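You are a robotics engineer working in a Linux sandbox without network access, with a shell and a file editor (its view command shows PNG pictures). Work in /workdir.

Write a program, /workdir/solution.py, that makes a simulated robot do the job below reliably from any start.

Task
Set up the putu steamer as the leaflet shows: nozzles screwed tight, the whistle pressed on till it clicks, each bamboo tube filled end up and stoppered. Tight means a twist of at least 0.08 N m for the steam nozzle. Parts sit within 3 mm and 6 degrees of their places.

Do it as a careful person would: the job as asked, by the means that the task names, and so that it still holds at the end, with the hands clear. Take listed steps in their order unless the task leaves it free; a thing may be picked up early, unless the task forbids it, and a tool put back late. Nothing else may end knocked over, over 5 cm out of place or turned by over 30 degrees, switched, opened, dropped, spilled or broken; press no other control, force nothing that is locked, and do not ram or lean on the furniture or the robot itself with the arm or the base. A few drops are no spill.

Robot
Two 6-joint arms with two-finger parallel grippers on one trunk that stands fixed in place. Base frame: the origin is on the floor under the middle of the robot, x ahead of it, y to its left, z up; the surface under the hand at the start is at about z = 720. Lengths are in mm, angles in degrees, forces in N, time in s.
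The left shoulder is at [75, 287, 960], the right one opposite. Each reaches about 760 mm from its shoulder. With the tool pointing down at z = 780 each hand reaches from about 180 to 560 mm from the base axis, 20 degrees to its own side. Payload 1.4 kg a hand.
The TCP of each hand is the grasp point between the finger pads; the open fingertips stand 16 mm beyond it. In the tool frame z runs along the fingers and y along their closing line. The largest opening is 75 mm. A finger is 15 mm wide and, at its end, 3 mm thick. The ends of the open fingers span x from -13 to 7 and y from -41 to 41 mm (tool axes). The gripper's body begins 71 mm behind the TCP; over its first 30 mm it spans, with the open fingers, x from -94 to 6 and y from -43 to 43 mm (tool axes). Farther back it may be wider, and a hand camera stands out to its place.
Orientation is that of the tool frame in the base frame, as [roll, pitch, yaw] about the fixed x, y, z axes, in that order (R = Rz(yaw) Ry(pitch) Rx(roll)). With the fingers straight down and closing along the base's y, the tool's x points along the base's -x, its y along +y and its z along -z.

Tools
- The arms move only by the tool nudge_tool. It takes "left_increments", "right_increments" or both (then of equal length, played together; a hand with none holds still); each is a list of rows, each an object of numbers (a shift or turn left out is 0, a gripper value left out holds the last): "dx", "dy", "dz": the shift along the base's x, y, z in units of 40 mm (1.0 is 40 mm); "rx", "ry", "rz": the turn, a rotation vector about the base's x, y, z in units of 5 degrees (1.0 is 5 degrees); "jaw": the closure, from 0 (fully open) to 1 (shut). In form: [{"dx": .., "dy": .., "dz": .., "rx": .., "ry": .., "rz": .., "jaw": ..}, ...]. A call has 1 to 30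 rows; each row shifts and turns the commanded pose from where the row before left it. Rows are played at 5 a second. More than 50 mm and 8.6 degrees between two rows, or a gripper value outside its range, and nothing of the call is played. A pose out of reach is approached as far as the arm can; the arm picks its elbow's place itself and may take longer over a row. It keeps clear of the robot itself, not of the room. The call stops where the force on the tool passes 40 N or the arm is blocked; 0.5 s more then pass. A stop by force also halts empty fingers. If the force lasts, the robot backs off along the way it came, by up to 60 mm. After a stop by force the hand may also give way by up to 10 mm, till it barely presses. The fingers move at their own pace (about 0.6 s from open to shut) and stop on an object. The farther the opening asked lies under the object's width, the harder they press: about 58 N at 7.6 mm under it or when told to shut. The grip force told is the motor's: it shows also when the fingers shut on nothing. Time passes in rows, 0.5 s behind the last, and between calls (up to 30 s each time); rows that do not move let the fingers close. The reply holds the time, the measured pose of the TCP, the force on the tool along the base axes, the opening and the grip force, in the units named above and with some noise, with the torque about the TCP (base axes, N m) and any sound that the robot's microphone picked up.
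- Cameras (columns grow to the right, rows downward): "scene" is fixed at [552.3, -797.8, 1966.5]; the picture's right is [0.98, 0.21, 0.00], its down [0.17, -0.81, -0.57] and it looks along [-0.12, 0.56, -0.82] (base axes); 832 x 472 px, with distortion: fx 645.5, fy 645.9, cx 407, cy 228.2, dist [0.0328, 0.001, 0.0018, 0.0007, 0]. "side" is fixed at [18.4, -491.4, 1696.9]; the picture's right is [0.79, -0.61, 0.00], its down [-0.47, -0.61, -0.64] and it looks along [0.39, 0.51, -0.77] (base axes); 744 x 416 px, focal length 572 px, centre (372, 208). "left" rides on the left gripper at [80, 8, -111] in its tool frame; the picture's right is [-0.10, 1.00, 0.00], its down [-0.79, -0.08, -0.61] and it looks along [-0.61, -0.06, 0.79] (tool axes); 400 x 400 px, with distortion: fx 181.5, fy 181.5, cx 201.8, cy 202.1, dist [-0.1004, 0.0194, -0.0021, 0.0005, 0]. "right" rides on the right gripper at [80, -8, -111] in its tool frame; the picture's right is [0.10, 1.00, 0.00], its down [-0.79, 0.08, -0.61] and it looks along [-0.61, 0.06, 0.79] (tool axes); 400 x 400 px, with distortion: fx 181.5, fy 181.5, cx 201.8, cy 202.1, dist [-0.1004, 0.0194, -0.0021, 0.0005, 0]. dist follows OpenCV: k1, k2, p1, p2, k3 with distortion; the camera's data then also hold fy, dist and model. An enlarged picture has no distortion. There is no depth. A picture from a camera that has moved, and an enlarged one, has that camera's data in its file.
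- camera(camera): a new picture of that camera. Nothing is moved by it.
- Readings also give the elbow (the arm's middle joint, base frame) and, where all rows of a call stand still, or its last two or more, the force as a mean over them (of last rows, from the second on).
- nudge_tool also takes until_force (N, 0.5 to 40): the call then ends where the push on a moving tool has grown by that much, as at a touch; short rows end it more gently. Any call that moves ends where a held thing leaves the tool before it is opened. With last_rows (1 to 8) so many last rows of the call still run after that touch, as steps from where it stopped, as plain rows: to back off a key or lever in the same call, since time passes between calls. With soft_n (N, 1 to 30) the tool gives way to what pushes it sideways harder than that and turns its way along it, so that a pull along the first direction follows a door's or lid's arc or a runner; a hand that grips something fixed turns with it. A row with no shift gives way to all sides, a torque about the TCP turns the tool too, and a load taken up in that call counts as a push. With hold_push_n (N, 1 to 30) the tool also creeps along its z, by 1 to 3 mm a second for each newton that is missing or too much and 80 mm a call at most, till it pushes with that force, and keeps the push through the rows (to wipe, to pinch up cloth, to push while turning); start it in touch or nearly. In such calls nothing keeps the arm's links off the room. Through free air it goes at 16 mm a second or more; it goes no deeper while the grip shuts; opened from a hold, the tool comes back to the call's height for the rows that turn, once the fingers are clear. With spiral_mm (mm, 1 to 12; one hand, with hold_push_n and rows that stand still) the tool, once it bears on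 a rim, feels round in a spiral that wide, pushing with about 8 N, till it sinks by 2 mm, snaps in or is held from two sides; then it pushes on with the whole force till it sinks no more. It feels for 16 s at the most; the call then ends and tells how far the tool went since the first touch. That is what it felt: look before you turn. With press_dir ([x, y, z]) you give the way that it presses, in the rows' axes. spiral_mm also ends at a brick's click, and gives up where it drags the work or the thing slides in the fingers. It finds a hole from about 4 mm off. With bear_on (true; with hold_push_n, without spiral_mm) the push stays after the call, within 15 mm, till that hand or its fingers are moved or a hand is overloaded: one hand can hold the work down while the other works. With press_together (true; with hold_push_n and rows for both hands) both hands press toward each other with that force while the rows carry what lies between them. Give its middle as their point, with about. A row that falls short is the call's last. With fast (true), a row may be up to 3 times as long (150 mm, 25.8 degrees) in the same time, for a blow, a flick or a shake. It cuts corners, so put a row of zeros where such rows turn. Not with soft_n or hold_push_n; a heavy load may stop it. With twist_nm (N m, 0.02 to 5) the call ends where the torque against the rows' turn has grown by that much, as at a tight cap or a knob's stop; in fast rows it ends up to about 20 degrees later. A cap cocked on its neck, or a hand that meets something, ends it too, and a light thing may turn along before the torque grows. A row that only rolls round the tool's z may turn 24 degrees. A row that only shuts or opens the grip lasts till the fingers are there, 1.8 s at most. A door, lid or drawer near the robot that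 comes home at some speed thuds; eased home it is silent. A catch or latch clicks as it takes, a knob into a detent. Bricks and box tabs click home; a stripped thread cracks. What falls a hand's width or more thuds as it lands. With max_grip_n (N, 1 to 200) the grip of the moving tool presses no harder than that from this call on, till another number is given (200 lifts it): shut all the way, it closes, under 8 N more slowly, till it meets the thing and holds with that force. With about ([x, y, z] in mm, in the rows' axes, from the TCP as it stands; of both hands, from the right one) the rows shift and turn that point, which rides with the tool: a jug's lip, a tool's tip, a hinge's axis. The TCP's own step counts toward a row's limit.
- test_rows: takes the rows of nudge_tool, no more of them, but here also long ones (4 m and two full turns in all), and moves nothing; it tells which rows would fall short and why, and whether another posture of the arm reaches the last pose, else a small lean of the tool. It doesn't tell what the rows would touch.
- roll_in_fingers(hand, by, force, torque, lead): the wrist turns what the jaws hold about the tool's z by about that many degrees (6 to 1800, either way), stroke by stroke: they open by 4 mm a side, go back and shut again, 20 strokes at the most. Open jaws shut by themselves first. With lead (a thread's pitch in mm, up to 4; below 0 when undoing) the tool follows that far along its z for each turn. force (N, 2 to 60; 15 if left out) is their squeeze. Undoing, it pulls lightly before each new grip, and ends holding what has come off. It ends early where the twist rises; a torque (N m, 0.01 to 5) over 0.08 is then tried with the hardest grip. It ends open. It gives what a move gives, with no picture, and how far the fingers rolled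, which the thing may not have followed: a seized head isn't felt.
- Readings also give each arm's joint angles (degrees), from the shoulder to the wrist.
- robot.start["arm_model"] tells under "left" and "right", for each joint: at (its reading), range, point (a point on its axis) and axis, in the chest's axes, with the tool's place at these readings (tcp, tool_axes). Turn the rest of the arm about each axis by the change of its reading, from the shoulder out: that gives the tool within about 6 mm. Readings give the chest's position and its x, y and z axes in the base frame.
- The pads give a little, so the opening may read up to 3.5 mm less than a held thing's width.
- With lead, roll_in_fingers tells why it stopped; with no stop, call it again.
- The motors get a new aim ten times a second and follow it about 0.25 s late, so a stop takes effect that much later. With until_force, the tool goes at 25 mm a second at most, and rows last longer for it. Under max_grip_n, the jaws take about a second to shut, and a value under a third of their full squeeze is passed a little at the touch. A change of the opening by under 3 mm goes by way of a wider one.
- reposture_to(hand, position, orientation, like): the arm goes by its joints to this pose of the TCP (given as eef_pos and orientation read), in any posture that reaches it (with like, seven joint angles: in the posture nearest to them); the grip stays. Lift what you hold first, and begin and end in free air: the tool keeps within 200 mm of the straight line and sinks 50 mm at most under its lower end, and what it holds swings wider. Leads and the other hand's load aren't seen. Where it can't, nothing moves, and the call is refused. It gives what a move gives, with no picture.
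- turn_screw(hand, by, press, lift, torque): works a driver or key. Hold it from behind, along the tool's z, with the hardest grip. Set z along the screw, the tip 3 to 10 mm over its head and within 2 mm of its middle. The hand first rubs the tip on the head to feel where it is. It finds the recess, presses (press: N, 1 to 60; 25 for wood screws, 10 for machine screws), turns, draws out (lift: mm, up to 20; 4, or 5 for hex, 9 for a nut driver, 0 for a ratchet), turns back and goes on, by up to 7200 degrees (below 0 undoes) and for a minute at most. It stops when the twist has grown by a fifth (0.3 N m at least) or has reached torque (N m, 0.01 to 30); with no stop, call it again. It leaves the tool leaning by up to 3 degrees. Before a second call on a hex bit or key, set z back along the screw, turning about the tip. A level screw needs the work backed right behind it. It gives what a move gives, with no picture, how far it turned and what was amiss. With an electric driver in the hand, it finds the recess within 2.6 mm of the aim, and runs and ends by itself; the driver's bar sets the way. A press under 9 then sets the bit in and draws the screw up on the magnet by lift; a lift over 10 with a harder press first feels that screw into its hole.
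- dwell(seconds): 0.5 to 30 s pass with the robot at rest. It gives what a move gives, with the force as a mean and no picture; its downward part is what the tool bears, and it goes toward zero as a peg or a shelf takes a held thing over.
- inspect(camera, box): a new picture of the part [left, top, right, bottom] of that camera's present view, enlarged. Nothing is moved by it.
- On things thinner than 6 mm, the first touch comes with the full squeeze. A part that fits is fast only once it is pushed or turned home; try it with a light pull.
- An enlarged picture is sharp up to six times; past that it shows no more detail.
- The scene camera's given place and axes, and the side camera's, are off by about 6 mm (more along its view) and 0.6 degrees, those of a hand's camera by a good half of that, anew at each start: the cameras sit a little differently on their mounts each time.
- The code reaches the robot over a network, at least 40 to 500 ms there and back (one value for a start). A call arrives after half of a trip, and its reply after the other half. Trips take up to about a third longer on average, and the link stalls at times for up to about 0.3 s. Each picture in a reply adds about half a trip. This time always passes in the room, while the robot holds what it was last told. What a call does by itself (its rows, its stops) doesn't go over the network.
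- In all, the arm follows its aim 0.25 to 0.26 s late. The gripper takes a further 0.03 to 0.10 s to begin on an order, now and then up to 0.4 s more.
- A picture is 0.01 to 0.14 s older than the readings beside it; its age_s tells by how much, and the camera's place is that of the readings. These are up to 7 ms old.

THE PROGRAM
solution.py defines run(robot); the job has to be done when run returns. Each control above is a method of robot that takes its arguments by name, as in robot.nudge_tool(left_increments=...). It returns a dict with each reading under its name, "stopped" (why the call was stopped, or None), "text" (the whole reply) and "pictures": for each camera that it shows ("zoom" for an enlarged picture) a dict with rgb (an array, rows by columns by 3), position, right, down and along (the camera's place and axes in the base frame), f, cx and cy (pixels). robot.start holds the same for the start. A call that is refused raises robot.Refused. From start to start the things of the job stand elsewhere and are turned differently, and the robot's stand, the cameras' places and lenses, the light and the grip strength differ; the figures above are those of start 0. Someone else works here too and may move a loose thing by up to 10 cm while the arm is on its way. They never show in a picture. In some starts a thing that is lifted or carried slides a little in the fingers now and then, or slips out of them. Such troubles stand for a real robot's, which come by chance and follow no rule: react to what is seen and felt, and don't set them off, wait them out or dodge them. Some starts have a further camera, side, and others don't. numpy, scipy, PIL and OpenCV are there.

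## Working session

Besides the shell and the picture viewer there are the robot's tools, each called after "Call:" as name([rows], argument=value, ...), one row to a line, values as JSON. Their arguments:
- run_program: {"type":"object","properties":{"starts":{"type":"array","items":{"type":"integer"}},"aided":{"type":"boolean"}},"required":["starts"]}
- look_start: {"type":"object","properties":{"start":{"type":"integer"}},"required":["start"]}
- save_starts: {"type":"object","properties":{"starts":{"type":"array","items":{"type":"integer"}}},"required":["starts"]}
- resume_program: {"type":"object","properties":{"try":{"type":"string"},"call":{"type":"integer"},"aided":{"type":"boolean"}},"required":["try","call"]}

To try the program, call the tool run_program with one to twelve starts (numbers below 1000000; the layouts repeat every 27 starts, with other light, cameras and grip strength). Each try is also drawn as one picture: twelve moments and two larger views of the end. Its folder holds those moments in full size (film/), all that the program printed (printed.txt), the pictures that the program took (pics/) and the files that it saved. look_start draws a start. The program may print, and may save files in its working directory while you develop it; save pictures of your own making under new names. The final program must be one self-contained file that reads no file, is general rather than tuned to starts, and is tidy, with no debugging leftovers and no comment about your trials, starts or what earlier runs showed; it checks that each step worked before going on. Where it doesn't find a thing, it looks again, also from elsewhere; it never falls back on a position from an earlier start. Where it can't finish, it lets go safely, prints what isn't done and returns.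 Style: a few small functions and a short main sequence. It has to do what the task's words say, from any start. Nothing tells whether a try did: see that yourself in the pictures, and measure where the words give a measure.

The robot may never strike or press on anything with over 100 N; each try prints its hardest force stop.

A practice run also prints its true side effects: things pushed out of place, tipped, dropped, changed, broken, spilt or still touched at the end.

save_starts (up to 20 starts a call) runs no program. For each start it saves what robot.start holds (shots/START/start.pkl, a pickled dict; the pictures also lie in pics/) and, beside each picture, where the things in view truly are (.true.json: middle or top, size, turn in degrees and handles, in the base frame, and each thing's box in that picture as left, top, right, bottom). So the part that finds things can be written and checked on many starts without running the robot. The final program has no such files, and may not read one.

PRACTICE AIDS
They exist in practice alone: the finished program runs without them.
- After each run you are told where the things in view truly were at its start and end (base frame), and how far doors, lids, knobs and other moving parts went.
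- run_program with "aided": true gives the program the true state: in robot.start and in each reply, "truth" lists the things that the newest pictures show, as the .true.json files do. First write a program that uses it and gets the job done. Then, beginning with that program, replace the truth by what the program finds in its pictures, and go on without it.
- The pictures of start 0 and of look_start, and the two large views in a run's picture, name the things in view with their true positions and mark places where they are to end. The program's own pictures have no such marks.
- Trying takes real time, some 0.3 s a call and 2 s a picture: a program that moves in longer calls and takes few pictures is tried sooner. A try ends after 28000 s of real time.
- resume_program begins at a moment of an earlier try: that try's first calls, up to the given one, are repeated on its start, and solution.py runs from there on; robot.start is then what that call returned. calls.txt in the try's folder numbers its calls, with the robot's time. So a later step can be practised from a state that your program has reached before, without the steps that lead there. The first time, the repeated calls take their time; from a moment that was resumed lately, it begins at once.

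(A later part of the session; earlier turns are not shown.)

```bash
cd /workdir && ls && wc -l src/*.py tools/*.py && cat src/a_geometry.py
```

```text
dev
pics
runs
shots
solution.py
src
start0
tools
v
  201 src/a_geometry.py
  162 src/b_vision.py
  134 src/c_arm.py
  152 src/d_plan.py
  105 src/e_bench.py
  120 src/g_steps.py
    9 tools/dbg.py
   22 tools/kin0.py
    9 tools/layouts.py
   19 tools/lib.py
   16 tools/m1.py
   14 tools/mont.py
   18 tools/ov.py
    5 tools/show.py
   31 tools/smoke.py
   15 tools/t1.py
    6 tools/t10.py
   15 tools/t11.py
   17 tools/t12.py
   11 tools/t13.py
   10 tools/t14.py
   21 tools/t15.py
    5 tools/t16.py
    8 tools/t17.py
   20 tools/t18.py
   14 tools/t19.py
   37 tools/t2.py
    5 tools/t20.py
   16 tools/t3.py
   23 tools/t4.py
   15 tools/t5.py
   51 tools/t6.py
   15 tools/t7.py
   14 tools/t8.py
   18 tools/t9.py
   54 tools/tail.py
   27 tools/x1.py
   19 tools/x2.py
 1453 total
"""Sets up the putu steamer: lid, nozzles, whistle, bamboo tubes, stoppers.

Things are found and measured by fitting their outlines to the edges in pictures. Each arm
corrects its own readings from those fits, and a held part is steered to its place by sight.
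Lengths are in mm and angles in degrees; a pose is a 4 x 4 matrix.
"""
from dataclasses import dataclass
from functools import cached_property, lru_cache
from itertools import product

import cv2
import numpy as np
from numpy.linalg import inv, norm
from scipy.ndimage import label, minimum_filter1d
from scipy.optimize import least_squares
from scipy.spatial import ConvexHull
from scipy.spatial.transform import Rotation

TABLE = 720.0
ORIGIN = np.zeros(3)
RNG = np.random.default_rng(0)


class Setback(Exception):
    """A step did not work out as it should."""


# ---------------------------------------------------------------- poses

def turn(axes, angles):
    return Rotation.from_euler(axes, angles, degrees=True).as_matrix()


def pose(place=ORIGIN, axes=np.eye(3)):
    T = np.zeros(np.broadcast_shapes(np.shape(place)[:-1], np.shape(axes)[:-2]) + (4, 4))
    T[..., :3, :3], T[..., :3, 3], T[..., 3, 3] = axes, place, 1
    return T


def apply(T, points):
    return np.asarray(points) @ T[:3, :3].T + T[:3, 3]


def raised(T, height):
    return pose((0, 0, height)) @ T


def offset(A, B, point=ORIGIN):
    """The shift of a point riding on A, and the turn, that take A to B."""
    spin = Rotation.from_matrix(B[:3, :3] @ A[:3, :3].T).as_rotvec(degrees=True)
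    return np.r_[apply(B, point) - apply(A, point), spin]


def nudged(T, step, point=ORIGIN):
    """T after such a shift and turn."""
    centre, R = apply(T, point), Rotation.from_rotvec(step[3:], degrees=True).as_matrix()
    return pose(centre + step[:3] - R @ centre, R) @ T


def bearing(vector):
    return np.degrees(np.arctan2(vector[1], vector[0]))


def tilt(T):
    return np.degrees(np.arccos(np.clip(T[2, 2], -1, 1)))


def levelled(T, point=ORIGIN):
    """T set upright about a point riding on it, if it is nearly so."""
    return nudged(T, np.r_[ORIGIN, np.degrees(np.cross(T[:3, 2], (0, 0, 1)))], point) if tilt(T) < 10 else T


def spread(mm, degrees, lever=ORIGIN):
    """Likely errors of a pose, one a column; the turns act on it through a lever."""
    S = np.diag(np.r_[np.ones(3) * mm, np.ones(3) * degrees])
    S[:3, 3:] = np.cross(np.radians(S[3:, 3:]), lever).T
    return S


# ---------------------------------------------------------------- shapes

class Shape:
    """A body made of convex pieces, each given by its corners."""

    def __init__(self, *pieces, step=2.5, creases=True, shown=lambda a, b: True):
        self.planes, edges = [], []
        for corners in pieces:
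            hull = ConvexHull(corners)
            faces = hull.equations
            self.planes.append(np.unique(faces.round(6), axis=0))
            for i, j in np.argwhere(hull.neighbors > np.arange(len(faces))[:, None]):
                normals = faces[i, :3], faces[hull.neighbors[i, j], :3]
                a, b = corners[np.delete(hull.simplices[i], j)]
                if np.dot(*normals) < 0.9999 and shown(a, b):
                    n = max(1, round(norm(b - a) / step))
                    edges += [(a + (b - a) * (k + 0.5) / n, (b - a) / n, *normals) for k in range(n)]
        self.points, self.tangents, *self.normals = np.array(edges).transpose(1, 0, 2)
        self.sharp = creases & ((self.normals[0] * self.normals[1]).sum(1) < 0.7)
        self.corners = np.vstack(pieces)
        self.middle = (self.corners.min(0) + self.corners.max(0)) / 2
        self.size = 2 * norm(self.corners - self.middle, axis=1).max()

    def hides(self, points, eye, grown=-0.05):
        """For each point, whether the body stands between it and the eye."""
        hidden = np.zeros(len(points), bool)
        for faces in self.planes:
            rate = (eye - points) @ faces[:, :3].T + 1e-9
            t = (grown - points @ faces[:, :3].T - faces[:, 3]) / rate
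            hidden |= np.where(rate < 0, t, 0).max(1, initial=0) < np.where(rate > 0, t, 1).min(1, initial=1)
        return hidden

    def outline(self, eye):
        """Indices of the edge points that the eye sees as silhouette or crease."""
        one, other = (((eye - self.points) * n).sum(1) > 0 for n in self.normals)
        i = np.flatnonzero((one != other) | (one & self.sharp))
        return i[~self.hides(self.points[i], eye)]

    def distance(self, points):
        """How far these points are from the body, at least."""
        gaps = norm(points - self.middle, axis=-1) - self.size / 2
        near = gaps < 80
        gaps[near] = np.min([(points[near] @ faces[:, :3].T + faces[:, 3]).max(1) for faces in self.planes], 0)
        return gaps


def lathe(*profile, at=ORIGIN, sides=40):
    """Corners of a round piece with this profile of (radius, height) pairs."""
    a = np.arange(sides) * 2 * np.pi / sides
    ring = np.c_[np.cos(a), np.sin(a), 0 * a] * (1 + (np.pi / sides) ** 2 / 4)
    return np.vstack([ring * r + (0, 0, z) for r, z in profile]) + at


def dome(radius, top, fillet):
    return [(radius - fillet * (1 - np.cos(a)), top - fillet * (1 - np.sin(a)))
            for a in np.radians([0, 30, 60, 90])]


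def disc(radius, height, sides=40):
    return lathe((radius, height), (radius, height + 0.02), sides=sides)


def block(xs, ys, zs):
    return np.array(list(product(xs, ys, zs)), float)


def slab(half_x, half_y, zs, fillet):
    return np.vstack([lathe(*[(fillet, z) for z in zs], sides=12,
                            at=(i * (half_x - fillet), j * (half_y - fillet), 0))
                      for i, j in product((1, -1), repeat=2)])


@lru_cache
def fingers(opening):
    """Both fingers in the tool's frame."""
    cuts = [block((-5.3, 5.2), (0, 2.6), [14.2]), block((-31.4, 6.1), (1.1, 7.4), [-14.8]),
            block((-46.7, 7.5), (1.7, 13), [-31.8]), block((-88, 9), (2.5, 24), [-52])]
    pieces = [(np.vstack(pair) + (0, opening / 2, 0)) * (1, side, 1)
              for side in (1, -1) for pair in zip(cuts, cuts[1:])]
    return Shape(*pieces, block((-94, 9), (-45, 45), (-90, -52)), step=1.5, creases=False,
                 shown=lambda a, b: min(a[2], b[2]) > -40 and (a[2] != b[2] or a[2] > 0))


STUDS = [(-28, 70, 0), (-28, 0, 0), (-28, -70, 0)]
PIPE = (36, -86, 0)
HANDLE = np.array([30, 0, 32])
SHAPES = {
    "boiler": Shape(slab(64, 109.3, (1, 79.6), 2), block((-65.2, -65.1), (-60, 60), (25, 55)), step=4),
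    "lid": Shape(block((-68, 68), (-113, 113), (-3, 0)), block((-62, 62), (-107, 107), (-10.5, -3)),
                 *[lathe((3.8, 0), (3.8, 8.5), (2.9, 10), at=stud, sides=16) for stud in STUDS],
                 lathe((4, 0), (4, 11), (3, 12), at=PIPE, sides=16),
                 *[lathe((5.5, 0), (5.5, 26), at=(30, y, 0), sides=16) for y in (45, -45)],
                 lathe((5.5, -39), (5.5, 39), sides=16) @ turn("x", 90) + HANDLE,
                 shown=lambda a, b: min(a[2], b[2]) < 20 or norm(a - b) > 10),
    "nozzle": Shape(lathe((12.8, 0), (12.8, 12)), lathe((9, 12), (4.45, 26), sides=24), disc(2.5, 26, 12)),
    "whistle": Shape(lathe((8.95, 0), (8.95, 28)), lathe((10.95, 27.8), *dome(10.95, 36, 3)), disc(4, 36, 16)),
    "tube": Shape(lathe((18, 0), (18, 64)), disc(14, 64)),
    "stopper": Shape(lathe((13, 0), (13, 8)), lathe((20, 8), *dome(20, 14, 1)),
                     lathe((7, 14), (7, 22), sides=24), lathe((9, 22), *dome(9, 32, 2.8), sides=24)),
    "tray": Shape(slab(87.5, 170, (11, 11.02), 15), step=6),
    "leaflet": Shape(np.array([(x, y, z) for x, z in ((0, 0), (141, 265), (141, 264.9), (0.1, 0))
                               for y in (-210, 210)]), step=6),
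    "stand": Shape(block((-90, 182), (-450, 450), (805, 862)), step=99),
    "hand": Shape(np.vstack([block((-6, 6), (-14, 14), [14]), block((-94, 10), (-50, 50), [-55])]),
                  block((-98, 10), (-50, 50), (-270, -55)), block((10, 100), (-20, 20), (-135, -100)), step=99),
}


@dataclass(eq=False)
class Thing:
    kind: str
    T: np.ndarray

    @property
    def shape(self):
        return SHAPES[self.kind]

    @property
    def middle(self):
        return apply(self.T, self.shape.middle)
```

```bash
cd /workdir && cat src/b_vision.py src/c_arm.py
```

```text
# ---------------------------------------------------------------- pictures

def camera_pose(picture):
    axes = np.array([picture["right"], picture["down"], picture["along"]]).T
    return pose(picture["position"], Rotation.from_matrix(axes).as_matrix())


def enlarged(robot, camera, point, size):
    """A picture of a ball of this size round a point given in the camera's frame."""
    lens = robot.start["pictures"][camera]
    limits = np.array(lens["rgb"].shape[1::-1])
    k1, k2 = lens.get("dist", (0, 0))[:2]
    ray = point[:2] / max(point[2], 1)
    centre = ray * (1 + k1 * ray @ ray + k2 * (ray @ ray) ** 2) * lens["f"] + (lens["cx"], lens["cy"])
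    half = np.clip(size / 2 / max(point[2], 1) * lens["f"], limits.min() / 12, limits.min() / 2)
    centre = np.clip(centre, half, limits - half)
    box = np.r_[centre - half, centre + half].round().astype(int).tolist()
    return robot.inspect(camera=camera, box=box)["pictures"]["zoom"]


class View:
    """A picture without distortion, its camera's pose, and the (shape, pose) pairs in the way."""

    def __init__(self, picture, T, blockers=()):
        self.rgb, self.f, self.T, self.blockers = picture["rgb"], picture["f"], T, list(blockers)
        self.centre = np.array([picture["cx"], picture["cy"]]) - 0.5
        self.size = np.array(self.rgb.shape[1::-1])

    def project(self, points):
        p = (points - self.T[:3, 3]) @ self.T[:3, :3]
        return p[..., :2] / np.maximum(p[..., 2:], 1) * self.f + self.centre

    def sees(self, points):
        pixels = self.project(points)
        seen = ((pixels > 3) & (pixels < self.size - 4)).all(1)
        for shape, T in self.blockers:
            seen[seen] = ~shape.hides(apply(inv(T), points[seen]), apply(inv(T), self.T[:3, 3]), 0.4)
        return seen

    @cached_property
    def slopes(self):
        """Gradients of brightness and of two colour contrasts, in units of the picture's grain."""
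        image = cv2.GaussianBlur(np.sqrt(self.rgb.astype(np.float32) + 4), (0, 0), 0.9)
        image = image @ np.float32([[1, 1, 1], [1, -1, 0], [0.5, 0.5, -1]]).T
        dx, dy = cv2.Scharr(image, -1, 1, 0), cv2.Scharr(image, -1, 0, 1)
        grain = np.percentile(np.hypot(dx, dy)[::3, ::3], 40, axis=(0, 1))
        grain = np.float32(np.maximum(grain, (1.2, 0.5, 0.5)))
        return dx / grain, dy / grain

    @cached_property
    def edge_distances(self):
        """For eight directions, how far each pixel is from an edge that runs that way."""
        best = np.hypot(*self.slopes).argmax(2)[..., None]
        dx, dy = (np.take_along_axis(slope, best, 2)[..., 0] for slope in self.slopes)
        edge = cv2.Canny(np.int16(dx * 50), np.int16(dy * 50), 160, 250, L2gradient=True) > 0
        way = np.arctan2(dy, dx) * 8 / np.pi
        return np.array([cv2.distanceTransform(np.uint8(~(edge & (abs((way - k + 4) % 8 - 4) < 1))),
                                               cv2.DIST_L2, 3) for k in range(8)]).clip(0, 99)

    def outline(self, shape, T):
        """Visible edge points: places, normals in the picture, weights, and pixel motion per nudge."""
        i = shape.outline(apply(inv(T), self.T[:3, 3]))
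        i = i[self.sees(apply(T, shape.points[i]))]
        points = apply(T, shape.points[i])
        pixels = self.project(points)
        along = (self.project(points + 0.01 * shape.tangents[i] @ T[:3, :3].T) - pixels) * 100
        length = norm(along, axis=1) + 1e-9
        moves = [*np.eye(3), *(np.cross(np.radians(a), points - apply(T, shape.middle)) for a in np.eye(3))]
        motion = np.stack([self.project(points + 0.01 * move) - pixels for move in moves], 2) * 100
        return points, along[:, ::-1] * (1, -1) / length[:, None], np.minimum(length / 8, 1), motion

    def closeness(self, pixels, normals, blur):
        """From 0 to 1, how near these pixels lie to edges with these normals."""
        way = np.round(np.arctan2(normals[:, 1], normals[:, 0]) * 8 / np.pi).astype(int) % 8
        x, y = np.moveaxis(np.clip(pixels + 0.5, 0, self.size - 1).astype(int), -1, 0)
        return np.exp(-0.5 * (self.edge_distances[way, y, x] / blur) ** 2)

    def crossings(self, pixels, normals, reach):
        """Where, and how clearly, edges cross the normals within reach of these pixels."""
        steps = np.arange(-reach - 1.0, reach + 2)
        line = pixels[:, None] + steps[:, None] * normals[:, None]
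        aside = (normals[:, ::-1] * (1, -1))[:, None]
        slope = np.mean([np.stack([cv2.remap(s, np.float32(line + k * aside), None, cv2.INTER_LINEAR)
                                   for s in self.slopes], -1) for k in (-1.5, 0, 1.5)], 0)
        across = norm((slope * normals[:, None, None]).sum(-1), axis=-1)
        a, b, c = across[:, :-2], across[:, 1:-1], across[:, 2:]
        peak = (b > a) & (b >= c) & ((slope[:, 1:-1] ** 2).sum((2, 3)) < 1.3 * b * b + 2)
        return steps[1:-1] + peak * 0.5 * (c - a) / np.maximum(2 * b - a - c, 1e-6), peak * b**4 / (b**4 + 81)


def rough_fit(shape, view, T, S):
    """The pose within the errors S of T whose outline lies nearest to the picture's edges."""
    points, normals, weights, motion = view.outline(shape, T)
    if weights.sum() < 3:
        return T
    some = slice(None, None, len(points) // 150 + 1)
    pixels, normals, weights, motion = view.project(points[some]), normals[some], weights[some], motion[some] @ S
    power, ways = np.linalg.eigh(np.einsum("nik,nil->kl", motion, motion) / len(motion))
    tries = np.vstack([np.zeros(6), RNG.normal(size=(2500, 6))])
    for blur in np.geomspace(max(np.sqrt(power.sum()) / 6, 2), 1.5, 6):
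        score = view.closeness(pixels + (motion @ tries.T).transpose(2, 0, 1), normals, blur) @ weights
        best = tries[np.argsort(0.004 * (tries**2).sum(1) - score / weights.sum())[:30]]
        scatter = RNG.normal(size=(600, 6)) * np.minimum(0.4, 0.6 * blur / np.sqrt(abs(power) + 1e-9))
        tries = np.vstack([best, np.repeat(best, 20, 0) + scatter @ ways.T])
    return nudged(T, S @ best[0], shape.middle)


def fine_fit(shape, views, T, expected, S):
    """The pose near T that fits the edges best, the share of its outline found, and its covariance."""
    prior = inv(S @ S.T)
    for blur in (3, 2, 1.2, 0.8):
        found = []
        for view in views:
            points, normals, weights, motion = view.outline(shape, T)
            if len(points):
                found.append((np.einsum("ni,nik->nk", normals, motion), weights,
                              *view.crossings(view.project(points), normals, int(3 * blur) + 1)))
        if not found:
            return T, 0.0, S @ S.T
        motion, weights, places, clarity = (np.concatenate(x) for x in zip(*found))
        step, strayed = np.zeros(6), offset(expected, T, shape.middle)
        for _ in range(6):
            pull = clarity * np.exp(-0.5 * ((places - (motion @ step)[:, None]) / blur) ** 2)
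            share = weights / (pull.sum(1) + 0.3) / (2 * blur) ** 2
            firmness = motion.T @ (motion * (share * pull.sum(1))[:, None]) + prior
            step = np.linalg.solve(firmness, motion.T @ (share * (pull * places).sum(1)) - prior @ strayed)
        T = nudged(T, step, shape.middle)
    hits = (clarity * np.exp(-0.5 * ((places - (motion @ step)[:, None]) / 1.2) ** 2)).max(1)
    return T, hits @ weights / (weights.sum() + 2), inv(firmness)


def locate(shape, views, expected, S):
    """As fine_fit, begun both at the expected pose and at the result of a wider search."""
    starts = [expected] + [rough_fit(shape, views[0], expected, S * k) for k in (0.6, 1.2)]
    return max((fine_fit(shape, views, T, expected, S) for T in starts),
               key=lambda fit: fit[1] - 0.003 * norm(inv(S) @ offset(expected, fit[0], shape.middle)) ** 2)


def sweep(shape, view, T, cell):
    """The best shift of T within a square of the table, and how well the outline matches there."""
    points, normals, weights, motion = view.outline(shape, T)
    if weights.sum() < 6:
        return 0.0, T
    some = np.searchsorted(weights.cumsum(), np.linspace(0, weights.sum(), 60, endpoint=False))
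    line = np.linspace(-cell / 2, cell / 2, 25)
    shifts = block(line, line, [0])
    blur = max(1.5, norm(motion[0, :, :2]) * cell / 50)
    scores = view.closeness(view.project(points[some] + shifts[:, None]), normals[some], blur).mean(1)
    return scores.max(), pose(shifts[scores.argmax()]) @ T


def scan(kind, view, rests, S):
    """(quality, Thing) for the likeliest places of a thing lying in one of these ways on the table."""
    shape = SHAPES[kind]
    cell = 60 if shape.size < 100 else 150
    cells = block(np.arange(200, 830, cell) + cell / 2, np.arange(-680, 700, cell) + cell / 2, [TABLE])
    hits = [sweep(shape, view, pose(place) @ rest, cell) for place in cells[view.sees(cells)] for rest in rests]
    best = sorted(hits, key=lambda hit: -hit[0])[:10]
    fits = [locate(shape, [view], T, S) for score, T in best if score > 0.4]
    return [(quality, Thing(kind, T)) for T, quality, _ in fits]


# ---------------------------------------------------------------- arms

LINKS = np.array([264, 252.24, 74])
ELBOW = 13.76
WRIST = np.array([-44, 0, -166.3])
PAD = np.array([2, 0, 12])
DOWN = np.diag([-1.0, 1, -1])
AHEAD = np.array([0, 25, 95, 60, 0, 0])
LOWEST = np.array([-130, -80, 38, -87, -85, -116])
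HIGHEST = np.array([130, 115, 168, 87, 85, 116])


def forward(base, q):
    """Tool poses from joint angles: swing, shoulder, elbow, and the wrist's pitch, tilt and roll."""
    slopes = np.radians(np.cumsum(q[..., 1:4], -1) - (0, ELBOW, 0))
    swing, out = np.radians(q[..., 0]), 20 + np.sin(slopes) @ LINKS
    axes = turn("ZY", np.stack([q[..., 0], q[..., 1:4].sum(-1) - 180], -1)) @ turn("XZ", q[..., 4:]) @ DOWN
    wrist = np.stack([out * np.cos(swing), out * np.sin(swing), np.cos(slopes) @ LINKS], -1)
    return pose(base + wrist - axes @ WRIST, axes)


def backward(base, T, straightest=0.93):
    """Joint angles for tool poses; for a pose out of reach, those of the arm stretched toward it."""
    upper, fore, last = LINKS
    x, y, z = (T[..., :3, :3] @ WRIST + T[..., :3, 3] - base).T
    swing = np.arctan2(y, x)
    level = turn("zy", np.degrees([-swing, 0 * swing]).T) @ T[..., :3, :3] @ DOWN
    pitch, side, roll = Rotation.from_matrix(level).as_euler("YXZ").T
    out, up = np.hypot(x, y) - 20 + last * np.sin(pitch), z + last * np.cos(pitch)
    bend = np.arccos(np.clip((out**2 + up**2 - upper**2 - fore**2) / (2 * upper * fore), -1, straightest))
    shoulder = np.arctan2(out, up) - np.arctan2(fore * np.sin(bend), upper + fore * np.cos(bend))
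    elbow = bend + np.radians(ELBOW)
    return np.degrees([swing, shoulder, elbow, pitch + np.pi - shoulder - elbow, side, roll]).T


def tool(place, heading, lean):
    """The tool's pose with the fingers leaning from straight down toward a heading."""
    return pose(place, turn("ZY", (heading, -lean)) @ DOWN)


class Arm:
    """One arm. Its poses are true ones: the readings corrected by what its camera has shown."""

    def __init__(self, robot, name):
        self.robot, self.name, self.side = robot, name, 1 if name == "left" else -1
        self.base = np.array([60, 300 * self.side, 960])
        self.load, self.hold, self.clicks = None, pose(), 0
        self.correct(np.zeros(15))
        self.note(robot.start)
        self.mount = self.given_mount = inv(self.reading) @ camera_pose(robot.start["pictures"][name])

    def correct(self, errors):
        """Sets the errors of the six joints, of the place of a tool held straight ahead, and of the tool itself."""
        drift = (forward(self.base, AHEAD + errors[:6]) - forward(self.base, AHEAD))[:3, 3]
        self.zeros, self.foot, self.flange = errors[:6], self.base + errors[6:9] - drift, nudged(pose(), errors[9:])

    def pose_at(self, q):
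        return forward(self.foot, q + self.zeros) @ self.flange

    def joints_for(self, T):
        return backward(self.foot, T @ inv(self.flange)) - self.zeros

    @property
    def q(self):
        return backward(self.base, self.reading, straightest=1)

    @property
    def T(self):
        return self.pose_at(self.q)

    @property
    def fingers(self):
        return fingers(round(self.width))

    def note(self, reply):
        self.reading = pose(reply[f"{self.name}_eef_pos"], turn("xyz", reply[f"{self.name}_orientation"]))
        self.width = reply[f"{self.name}_width"]
        self.clicks += "click" in reply["text"]
        if self.load:
            self.load.T = self.T @ self.hold

    def send(self, rows, **options):
        reply = self.robot.nudge_tool(**{f"{self.name}_increments": rows + [{}, {}]}, **options)
        self.note(reply)
        return reply["stopped"]

    def look(self, point, size):
        """A view of a ball of this size from the hand's camera, once the arm has come to rest."""
        for _ in range(4):
            picture = enlarged(self.robot, self.name, apply(inv(self.T @ self.mount), point), size)
            before, self.reading = self.reading, camera_pose(picture) @ inv(self.given_mount)
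            if norm(offset(before, self.reading)) < 0.8:
                break
            self.send([{}] * 4)
        return View(picture, self.T @ self.mount)

    def follow(self, postures, **options):
        """Goes through these joint angles, one a row; tells why it was stopped, if it was."""
        path = [self.read_pose, *forward(self.base, postures)]
        rows = [dict(zip(("dx", "dy", "dz", "rx", "ry", "rz"), (offset(A, B) / np.repeat((40, 5), 3)).tolist()))
                for A, B in zip(path, path[1:])]
        for i in range(0, len(rows), 28):
            if stopped := self.send(rows[i:i + 28], **options):
                return stopped
        return None

    def glide(self, goal, pace=12.0, **options):
        """Moves straight to a pose, by so many mm a row."""
        step = offset(self.T, goal, PAD)
        n = int(max(norm(step[:3]) / pace, norm(step[3:]) / 5)) + 1
        return self.follow(self.joints_for(np.array([nudged(self.T, step * (i + 1) / n, PAD) for i in range(n)])),
                           **options)

    def touch_down(self, depth, force=5):
        """Sinks until something bears the tool, which should be at this depth; then it no longer presses."""
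        floor = self.T[2, 3] - depth
        for _ in range(4):
            before = self.T[2, 3]
            self.glide(raised(self.T, min(floor - before, 0) - 8), 0.8, until_force=force)
            if self.T[2, 3] < floor + 1 or self.T[2, 3] > before - 1:
                break

    def press(self, force, **options):
        self.send([{}] * 8, hold_push_n=force, press_dir=[0, 0, -1], **options)
        self.touch_down(0, 1)

    def jaws(self, opening, force=200):
        for _ in range(6):
            before = self.width
            self.send([{"jaw": float(np.clip(1 - opening / 75, 0, 1))}], max_grip_n=force)
            if min(abs(self.width - opening), abs(self.width - before)) < 1:
                break
```

```bash
cd /workdir && cat src/d_plan.py src/e_bench.py
```

```text
# ---------------------------------------------------------------- planning

@dataclass
class Handling:
    height: float    # where the pads hold the part
    width: float
    force: float
    hover: float     # how far the hand keeps off before it takes the part and after it lets go
    entry: float     # the part's height over its place when it meets what it goes on,
    slips_to: float  # and when it has slid on as far as it does by itself


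HANDLING = {
    "lid": Handling(32, 11, 58, 50, 8, 0),
    "nozzle": Handling(8.5, 26, 25, 45, 10, 4),
    "whistle": Handling(27, 22, 40, 40, 12, 4),
    "tube": Handling(42, 36, 25, 50, 12, 0),
    "stopper": Handling(24.5, 18, 30, 35, 8, 0),
}
SPINS = pose(axes=turn("zy", block(range(0, 360, 10), [0], [0])[:, :2]))


def hand_balls(opening):
    """Balls (x, y, z, radius) in the tool's frame that hold the fingers, the gripper and its camera."""
    finger = [(0, 1, 4, 5), (2, 3, -8, 6), (-16, 3, -8, 6), *product((0, -19, -38), [6], [-27], [9])]
    return np.array([*[(x, side * (y + opening / 2), z, r) for x, y, z, r in finger for side in (1, -1)],
                     *product((-10, -44, -78), (-36, 0, 36), [-64], [23]),
                     *product((-22, -66), (-20, 20), (-100, -140), [38]),
                     (-44, 0, -190, 55), (-44, 0, -240, 55),
                     (20, 0, -114, 19), (50, 0, -116, 19), (86, 0, -119, 28)])


def clearance(poses, balls, obstacles):
    """For each tool pose, how far these balls stay from the table and the obstacles."""
    centres = np.einsum("pij,nj->pni", poses[:, :3, :3], balls[:, :3]) + poses[:, None, :3, 3]
    gaps = [thing.shape.distance(apply(inv(thing.T), centres)) for thing in obstacles]
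    return (np.min([centres[..., 2] - TABLE, *gaps], 0) - balls[:, 3]).min(1)


def backed(T, distance):
    """The tool drawn back as nearly upward as it can be without moving along the closing line."""
    closing = T[..., :3, 1]
    way = (0, 0, 1) - closing * closing[..., 2:]
    return pose(way / (norm(way, axis=-1, keepdims=True) + 1e-9) * distance) @ T


def leeway(arm, poses):
    """Near 1 for poses well within the joints' ranges, below 0 for those outside."""
    q = arm.joints_for(poses)
    return np.tanh(np.c_[q - LOWEST, HIGHEST - q, (arm.side * q[:, 0] + 75) / 2].min(1) / 10)


def comfort(arm, poses, kind, obstacles):
    """For tool poses at a part: up to 1 where there is room to work, below 0 where there is none."""
    handling, worst = HANDLING[kind], np.ones(len(poses))
    for T in (poses, backed(poses, handling.hover)):
        worst = np.minimum(worst, leeway(arm, T))
        free = worst > 0
        room = clearance(T[free], hand_balls(handling.width + 18), obstacles)
        worst[free] = np.minimum(worst[free], np.minimum(room / 7, 1))
    return worst


def in_sight(arm, poses, point, obstacles):
    eyes = (poses @ arm.mount)[:, :3, 3]
    points = np.tile(point, (len(eyes), 1))
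    return ~np.any([t.shape.hides(apply(inv(t.T), points), apply(inv(t.T), eyes), 4) for t in obstacles
                    if t.shape.distance(apply(inv(t.T), points[:1])) > 4], 0)


def grips(kind):
    """(tool pose in the part's frame, how awkward that is) for each way to hold a part."""
    if kind == "lid":
        return [(pose(HANDLE, turn("y", -roll)) @ tool(ORIGIN, heading, lean), (roll + abs(lean)) / 400)
                for roll in range(0, 51, 10) for heading in (-90, 90) for lean in (-15, 0, 15, 30)]
    return [(tool((0, 0, HANDLING[kind].height), 0, lean) @ pose(-PAD), abs(lean - 30) / 300)
            for lean in (*range(-60, 20, 15), *range(20, 61, 5))]


def stance(arm, kind, T, grip, obstacles, sweep=1, watched=False):
    """The best turn of a part's pose T about its own axis for this grip, and how good it is."""
    turned = T @ (SPINS[:1] if kind == "lid" else SPINS)
    poses = turned @ grip
    merit = minimum_filter1d(comfort(arm, poses, kind, obstacles), sweep, mode="wrap")
    merit *= 1 - abs(arm.joints_for(poses)[:, 5]) / 1000
    if watched:
        merit *= np.where(in_sight(arm, poses, apply(T, SHAPES[kind].middle), obstacles), 1, 0.5)
    return merit.max(), turned[merit.argmax()]


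@dataclass
class Leg:
    """One carry of a part: by which arm and grip, from which pose to which."""
    merit: float
    arm: Arm
    grip: np.ndarray
    source: np.ndarray
    target: np.ndarray


def best_leg(arms, kind, source, target, obstacles, sweep=1):
    legs = []
    for arm, (grip, awkward) in product(arms, grips(kind)):
        taking, start = stance(arm, kind, source, grip, obstacles, watched=True)
        putting, end = stance(arm, kind, target, grip, obstacles, sweep) if taking > 0 else (taking, target)
        legs.append(Leg(min(taking, putting) * (1 - awkward), arm, grip, start, end))
    return max(legs, key=lambda leg: leg.merit)


def vantage(arm, point, heading, slope, obstacles):
    """A free pose from which the hand's camera looks at a point, as near as can be from this direction."""
    choices = block(range(-90, 91, 15), (-15, 0, 15, 30), (260, 320, 380, 440))
    poses = []
    for aside, steeper, distance in choices:
        T = tool(ORIGIN, heading + aside, 70 - slope - steeper)
        eye = point - turn("ZY", (heading + aside, slope + steeper)) @ (distance, 0, 0)
        poses.append(pose(eye - (T @ arm.mount)[:3, 3]) @ T)
    poses = np.array(poses)
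    merit = np.minimum(np.minimum(leeway(arm, poses), clearance(poses, hand_balls(75), obstacles) / 30), 0.8)
    return poses[np.argmax(3 * merit + in_sight(arm, poses, point, obstacles) - abs(choices) @ (0.005, 0.01, 0.002))]


def between(arm, stops):
    """Joint angles from stop to stop, in steps that make one row each."""
    postures = []
    for a, b in zip(stops, stops[1:]):
        poses = forward(arm.base, np.linspace(a, b, 7))
        steps = np.array([offset(A, B) for A, B in zip(poses, poses[1:])])
        n = int(6 * max(norm(steps[:, :3], axis=1).max() / 30, norm(steps[:, 3:], axis=1).max() / 7)) + 1
        postures += list(np.linspace(a, b, n + 1)[1:])
    return np.array(postures)


def route(arm, goal, obstacles):
    """Joint angles along the lowest arch to the goal that keeps well clear of everything."""
    balls = hand_balls(arm.width)
    if arm.load:
        skin = apply(arm.hold, arm.load.shape.points[::9])
        balls = np.vstack([balls, np.c_[skin, np.zeros(len(skin))]])
    routes = []
    for top, drawn_in in product(range(760, 1040, 30), (0, 80)):
        ends = [pose((-drawn_in, 0, max(top - T[2, 3], 0))) @ T for T in (arm.T, goal)]
        stops = [arm.q, *np.clip(arm.joints_for(np.array([*ends, goal])), LOWEST, HIGHEST)]
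        rise, cross, sink = (clearance(arm.pose_at(np.linspace(a, b, n)), balls, obstacles)
                             for a, b, n in zip(stops, stops[1:], (8, 40, 8)))
        room = min(cross.min(), rise.min() + max(25 - rise[0], 0), sink.min() + max(25 - sink[-1], 0))
        routes.append((min(room, 22) - top / 100 - drawn_in / 20, stops))
        if room > 22:
            break
    return between(arm, max(routes, key=lambda r: r[0])[1])


# ---------------------------------------------------------------- the bench

ARM_ERRORS = np.repeat([0.6, 3, 4, 1.5, 0.3], 3)
CLEARLY = 0.5                              # the share of an outline that counts as having seen it
STILL = spread(2, 0.5)                     # the doubt about a thing that was just measured,
STALE = spread((8, 8, 4), (0.5, 0.5, 2))   # measured a while ago or from afar,
LOOSE = spread(2.5, 3)                     # or is in the fingers


class Calibration:
    """Estimates both arms' errors from the steamer, which stands level however it is looked at."""

    def __init__(self, arms):
        self.arms, self.count = arms, {arm: 0 for arm in arms}
        self.state = np.r_[0, 0, TABLE, 0, np.zeros(30)]
        self.variance = np.diag(np.r_[999, 999, 1, 99, ARM_ERRORS, ARM_ERRORS] ** 2)

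    def loosen(self, x=50, y=50, z=0.2, yaw=10):
        """Allows for the steamer having moved."""
        self.variance += np.diag(np.r_[x, y, z, yaw, ARM_ERRORS / 30, ARM_ERRORS / 30] ** 2)

    def learn(self, arm, seen, middle, covariance):
        """Takes in a pose of the steamer as seen in the tool's frame."""
        q, play = arm.q, spread(0.7, 0.15, apply(arm.T @ seen, middle) - apply(arm.T, WRIST))
        known, measured = (inv(np.linalg.cholesky(c)) for c in (self.variance, covariance + play @ play.T))

        def misfit(state):
            for each, errors in zip(self.arms, state[4:].reshape(2, -1)):
                each.correct(errors)
            steamer = pose(state[:3], turn("z", state[3]))
            return np.r_[known @ (state - self.state), measured @ offset(steamer, arm.pose_at(q) @ seen, middle)]

        fit = least_squares(misfit, self.state, method="lm", xtol=1e-6)
        if fit.cost < 20:
            self.state, self.variance = fit.x, inv(fit.jac.T @ fit.jac)
            self.count[arm] += 1
        else:
            self.loosen()
        misfit(self.state)
        return fit.cost


class Bench:
    """The arms and all that is known about the things on the table."""

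    def __init__(self, robot):
        self.robot, self.arms = robot, [Arm(robot, "left"), Arm(robot, "right")]
        self.calibration = Calibration(self.arms)
        self.things, self.steamer, self.landmark = [Thing("stand", pose())], [], None

    def other(self, arm):
        return self.arms[arm is self.arms[0]]

    def obstacles(self, arm, *but):
        return [t for t in self.things if t is not arm.load and t not in but] + [Thing("hand", self.other(arm).T)]

    def travel(self, arm, goal):
        if stopped := arm.follow(route(arm, goal, self.obstacles(arm))):
            raise Setback(f"the {arm.name} arm was stopped: {stopped}")

    def park(self, arm):
        rest = tool((270, 420 * arm.side, 985), 30 * arm.side, 0)
        if norm(offset(arm.T, rest)) > 40:
            self.travel(arm, rest)

    def find_fingers(self, arm):
        """Measures how the hand's camera sits on its mount."""
        arm.jaws(75)
        view = arm.look(arm.T[:3, 3], 135)
        T, quality, _ = locate(arm.fingers, [view], arm.T, spread(6, 0.01))
        if quality < CLEARLY:
            raise Setback(f"the {arm.name} camera does not show the fingers")
        arm.mount = inv(T) @ view.T

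    def measure(self, arm, thing, doubt, views=()):
        """Takes a picture of a thing and fits its outline; gives the picture and the fit."""
        aim = spread(4, 3, thing.middle - arm.T[:3, 3]) * (0.1 + 3.0 ** -self.calibration.count[arm])
        S = np.linalg.cholesky(aim @ aim.T + doubt @ doubt.T)
        views = [arm.look(thing.middle, thing.shape.size + 20 + 2 * norm(S[:3])), *views]
        for view in views:
            view.blockers = [(arm.fingers, arm.T), (SHAPES["hand"], self.other(arm).T),
                             *((t.shape, t.T) for t in self.things if t is not thing)]
        expected = thing.T if thing is arm.load else levelled(thing.T, thing.shape.middle)
        return views[0], *locate(thing.shape, views, expected, S)

    def sight(self, arm, thing, doubt=STILL, views=()):
        """Brings a thing's pose up to date; gives the picture that showed it."""
        for wider in (1, 3):
            view, T, quality, covariance = self.measure(arm, thing, doubt * wider, views)
            if quality > CLEARLY:
                break
        else:
            raise Setback(f"the {thing.kind} is not where it was")
        seen = inv(arm.T) @ T
        if thing is self.landmark:
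            depth = np.r_[thing.middle - view.T[:3, 3], ORIGIN] / 200
            self.calibration.learn(arm, seen, thing.shape.middle, covariance + np.outer(depth, depth))
        change = arm.T @ seen @ inv(thing.T)
        for each in self.steamer if thing is self.landmark else [thing]:
            each.T = change @ each.T
        if thing is arm.load:
            arm.hold = seen
        return view
```

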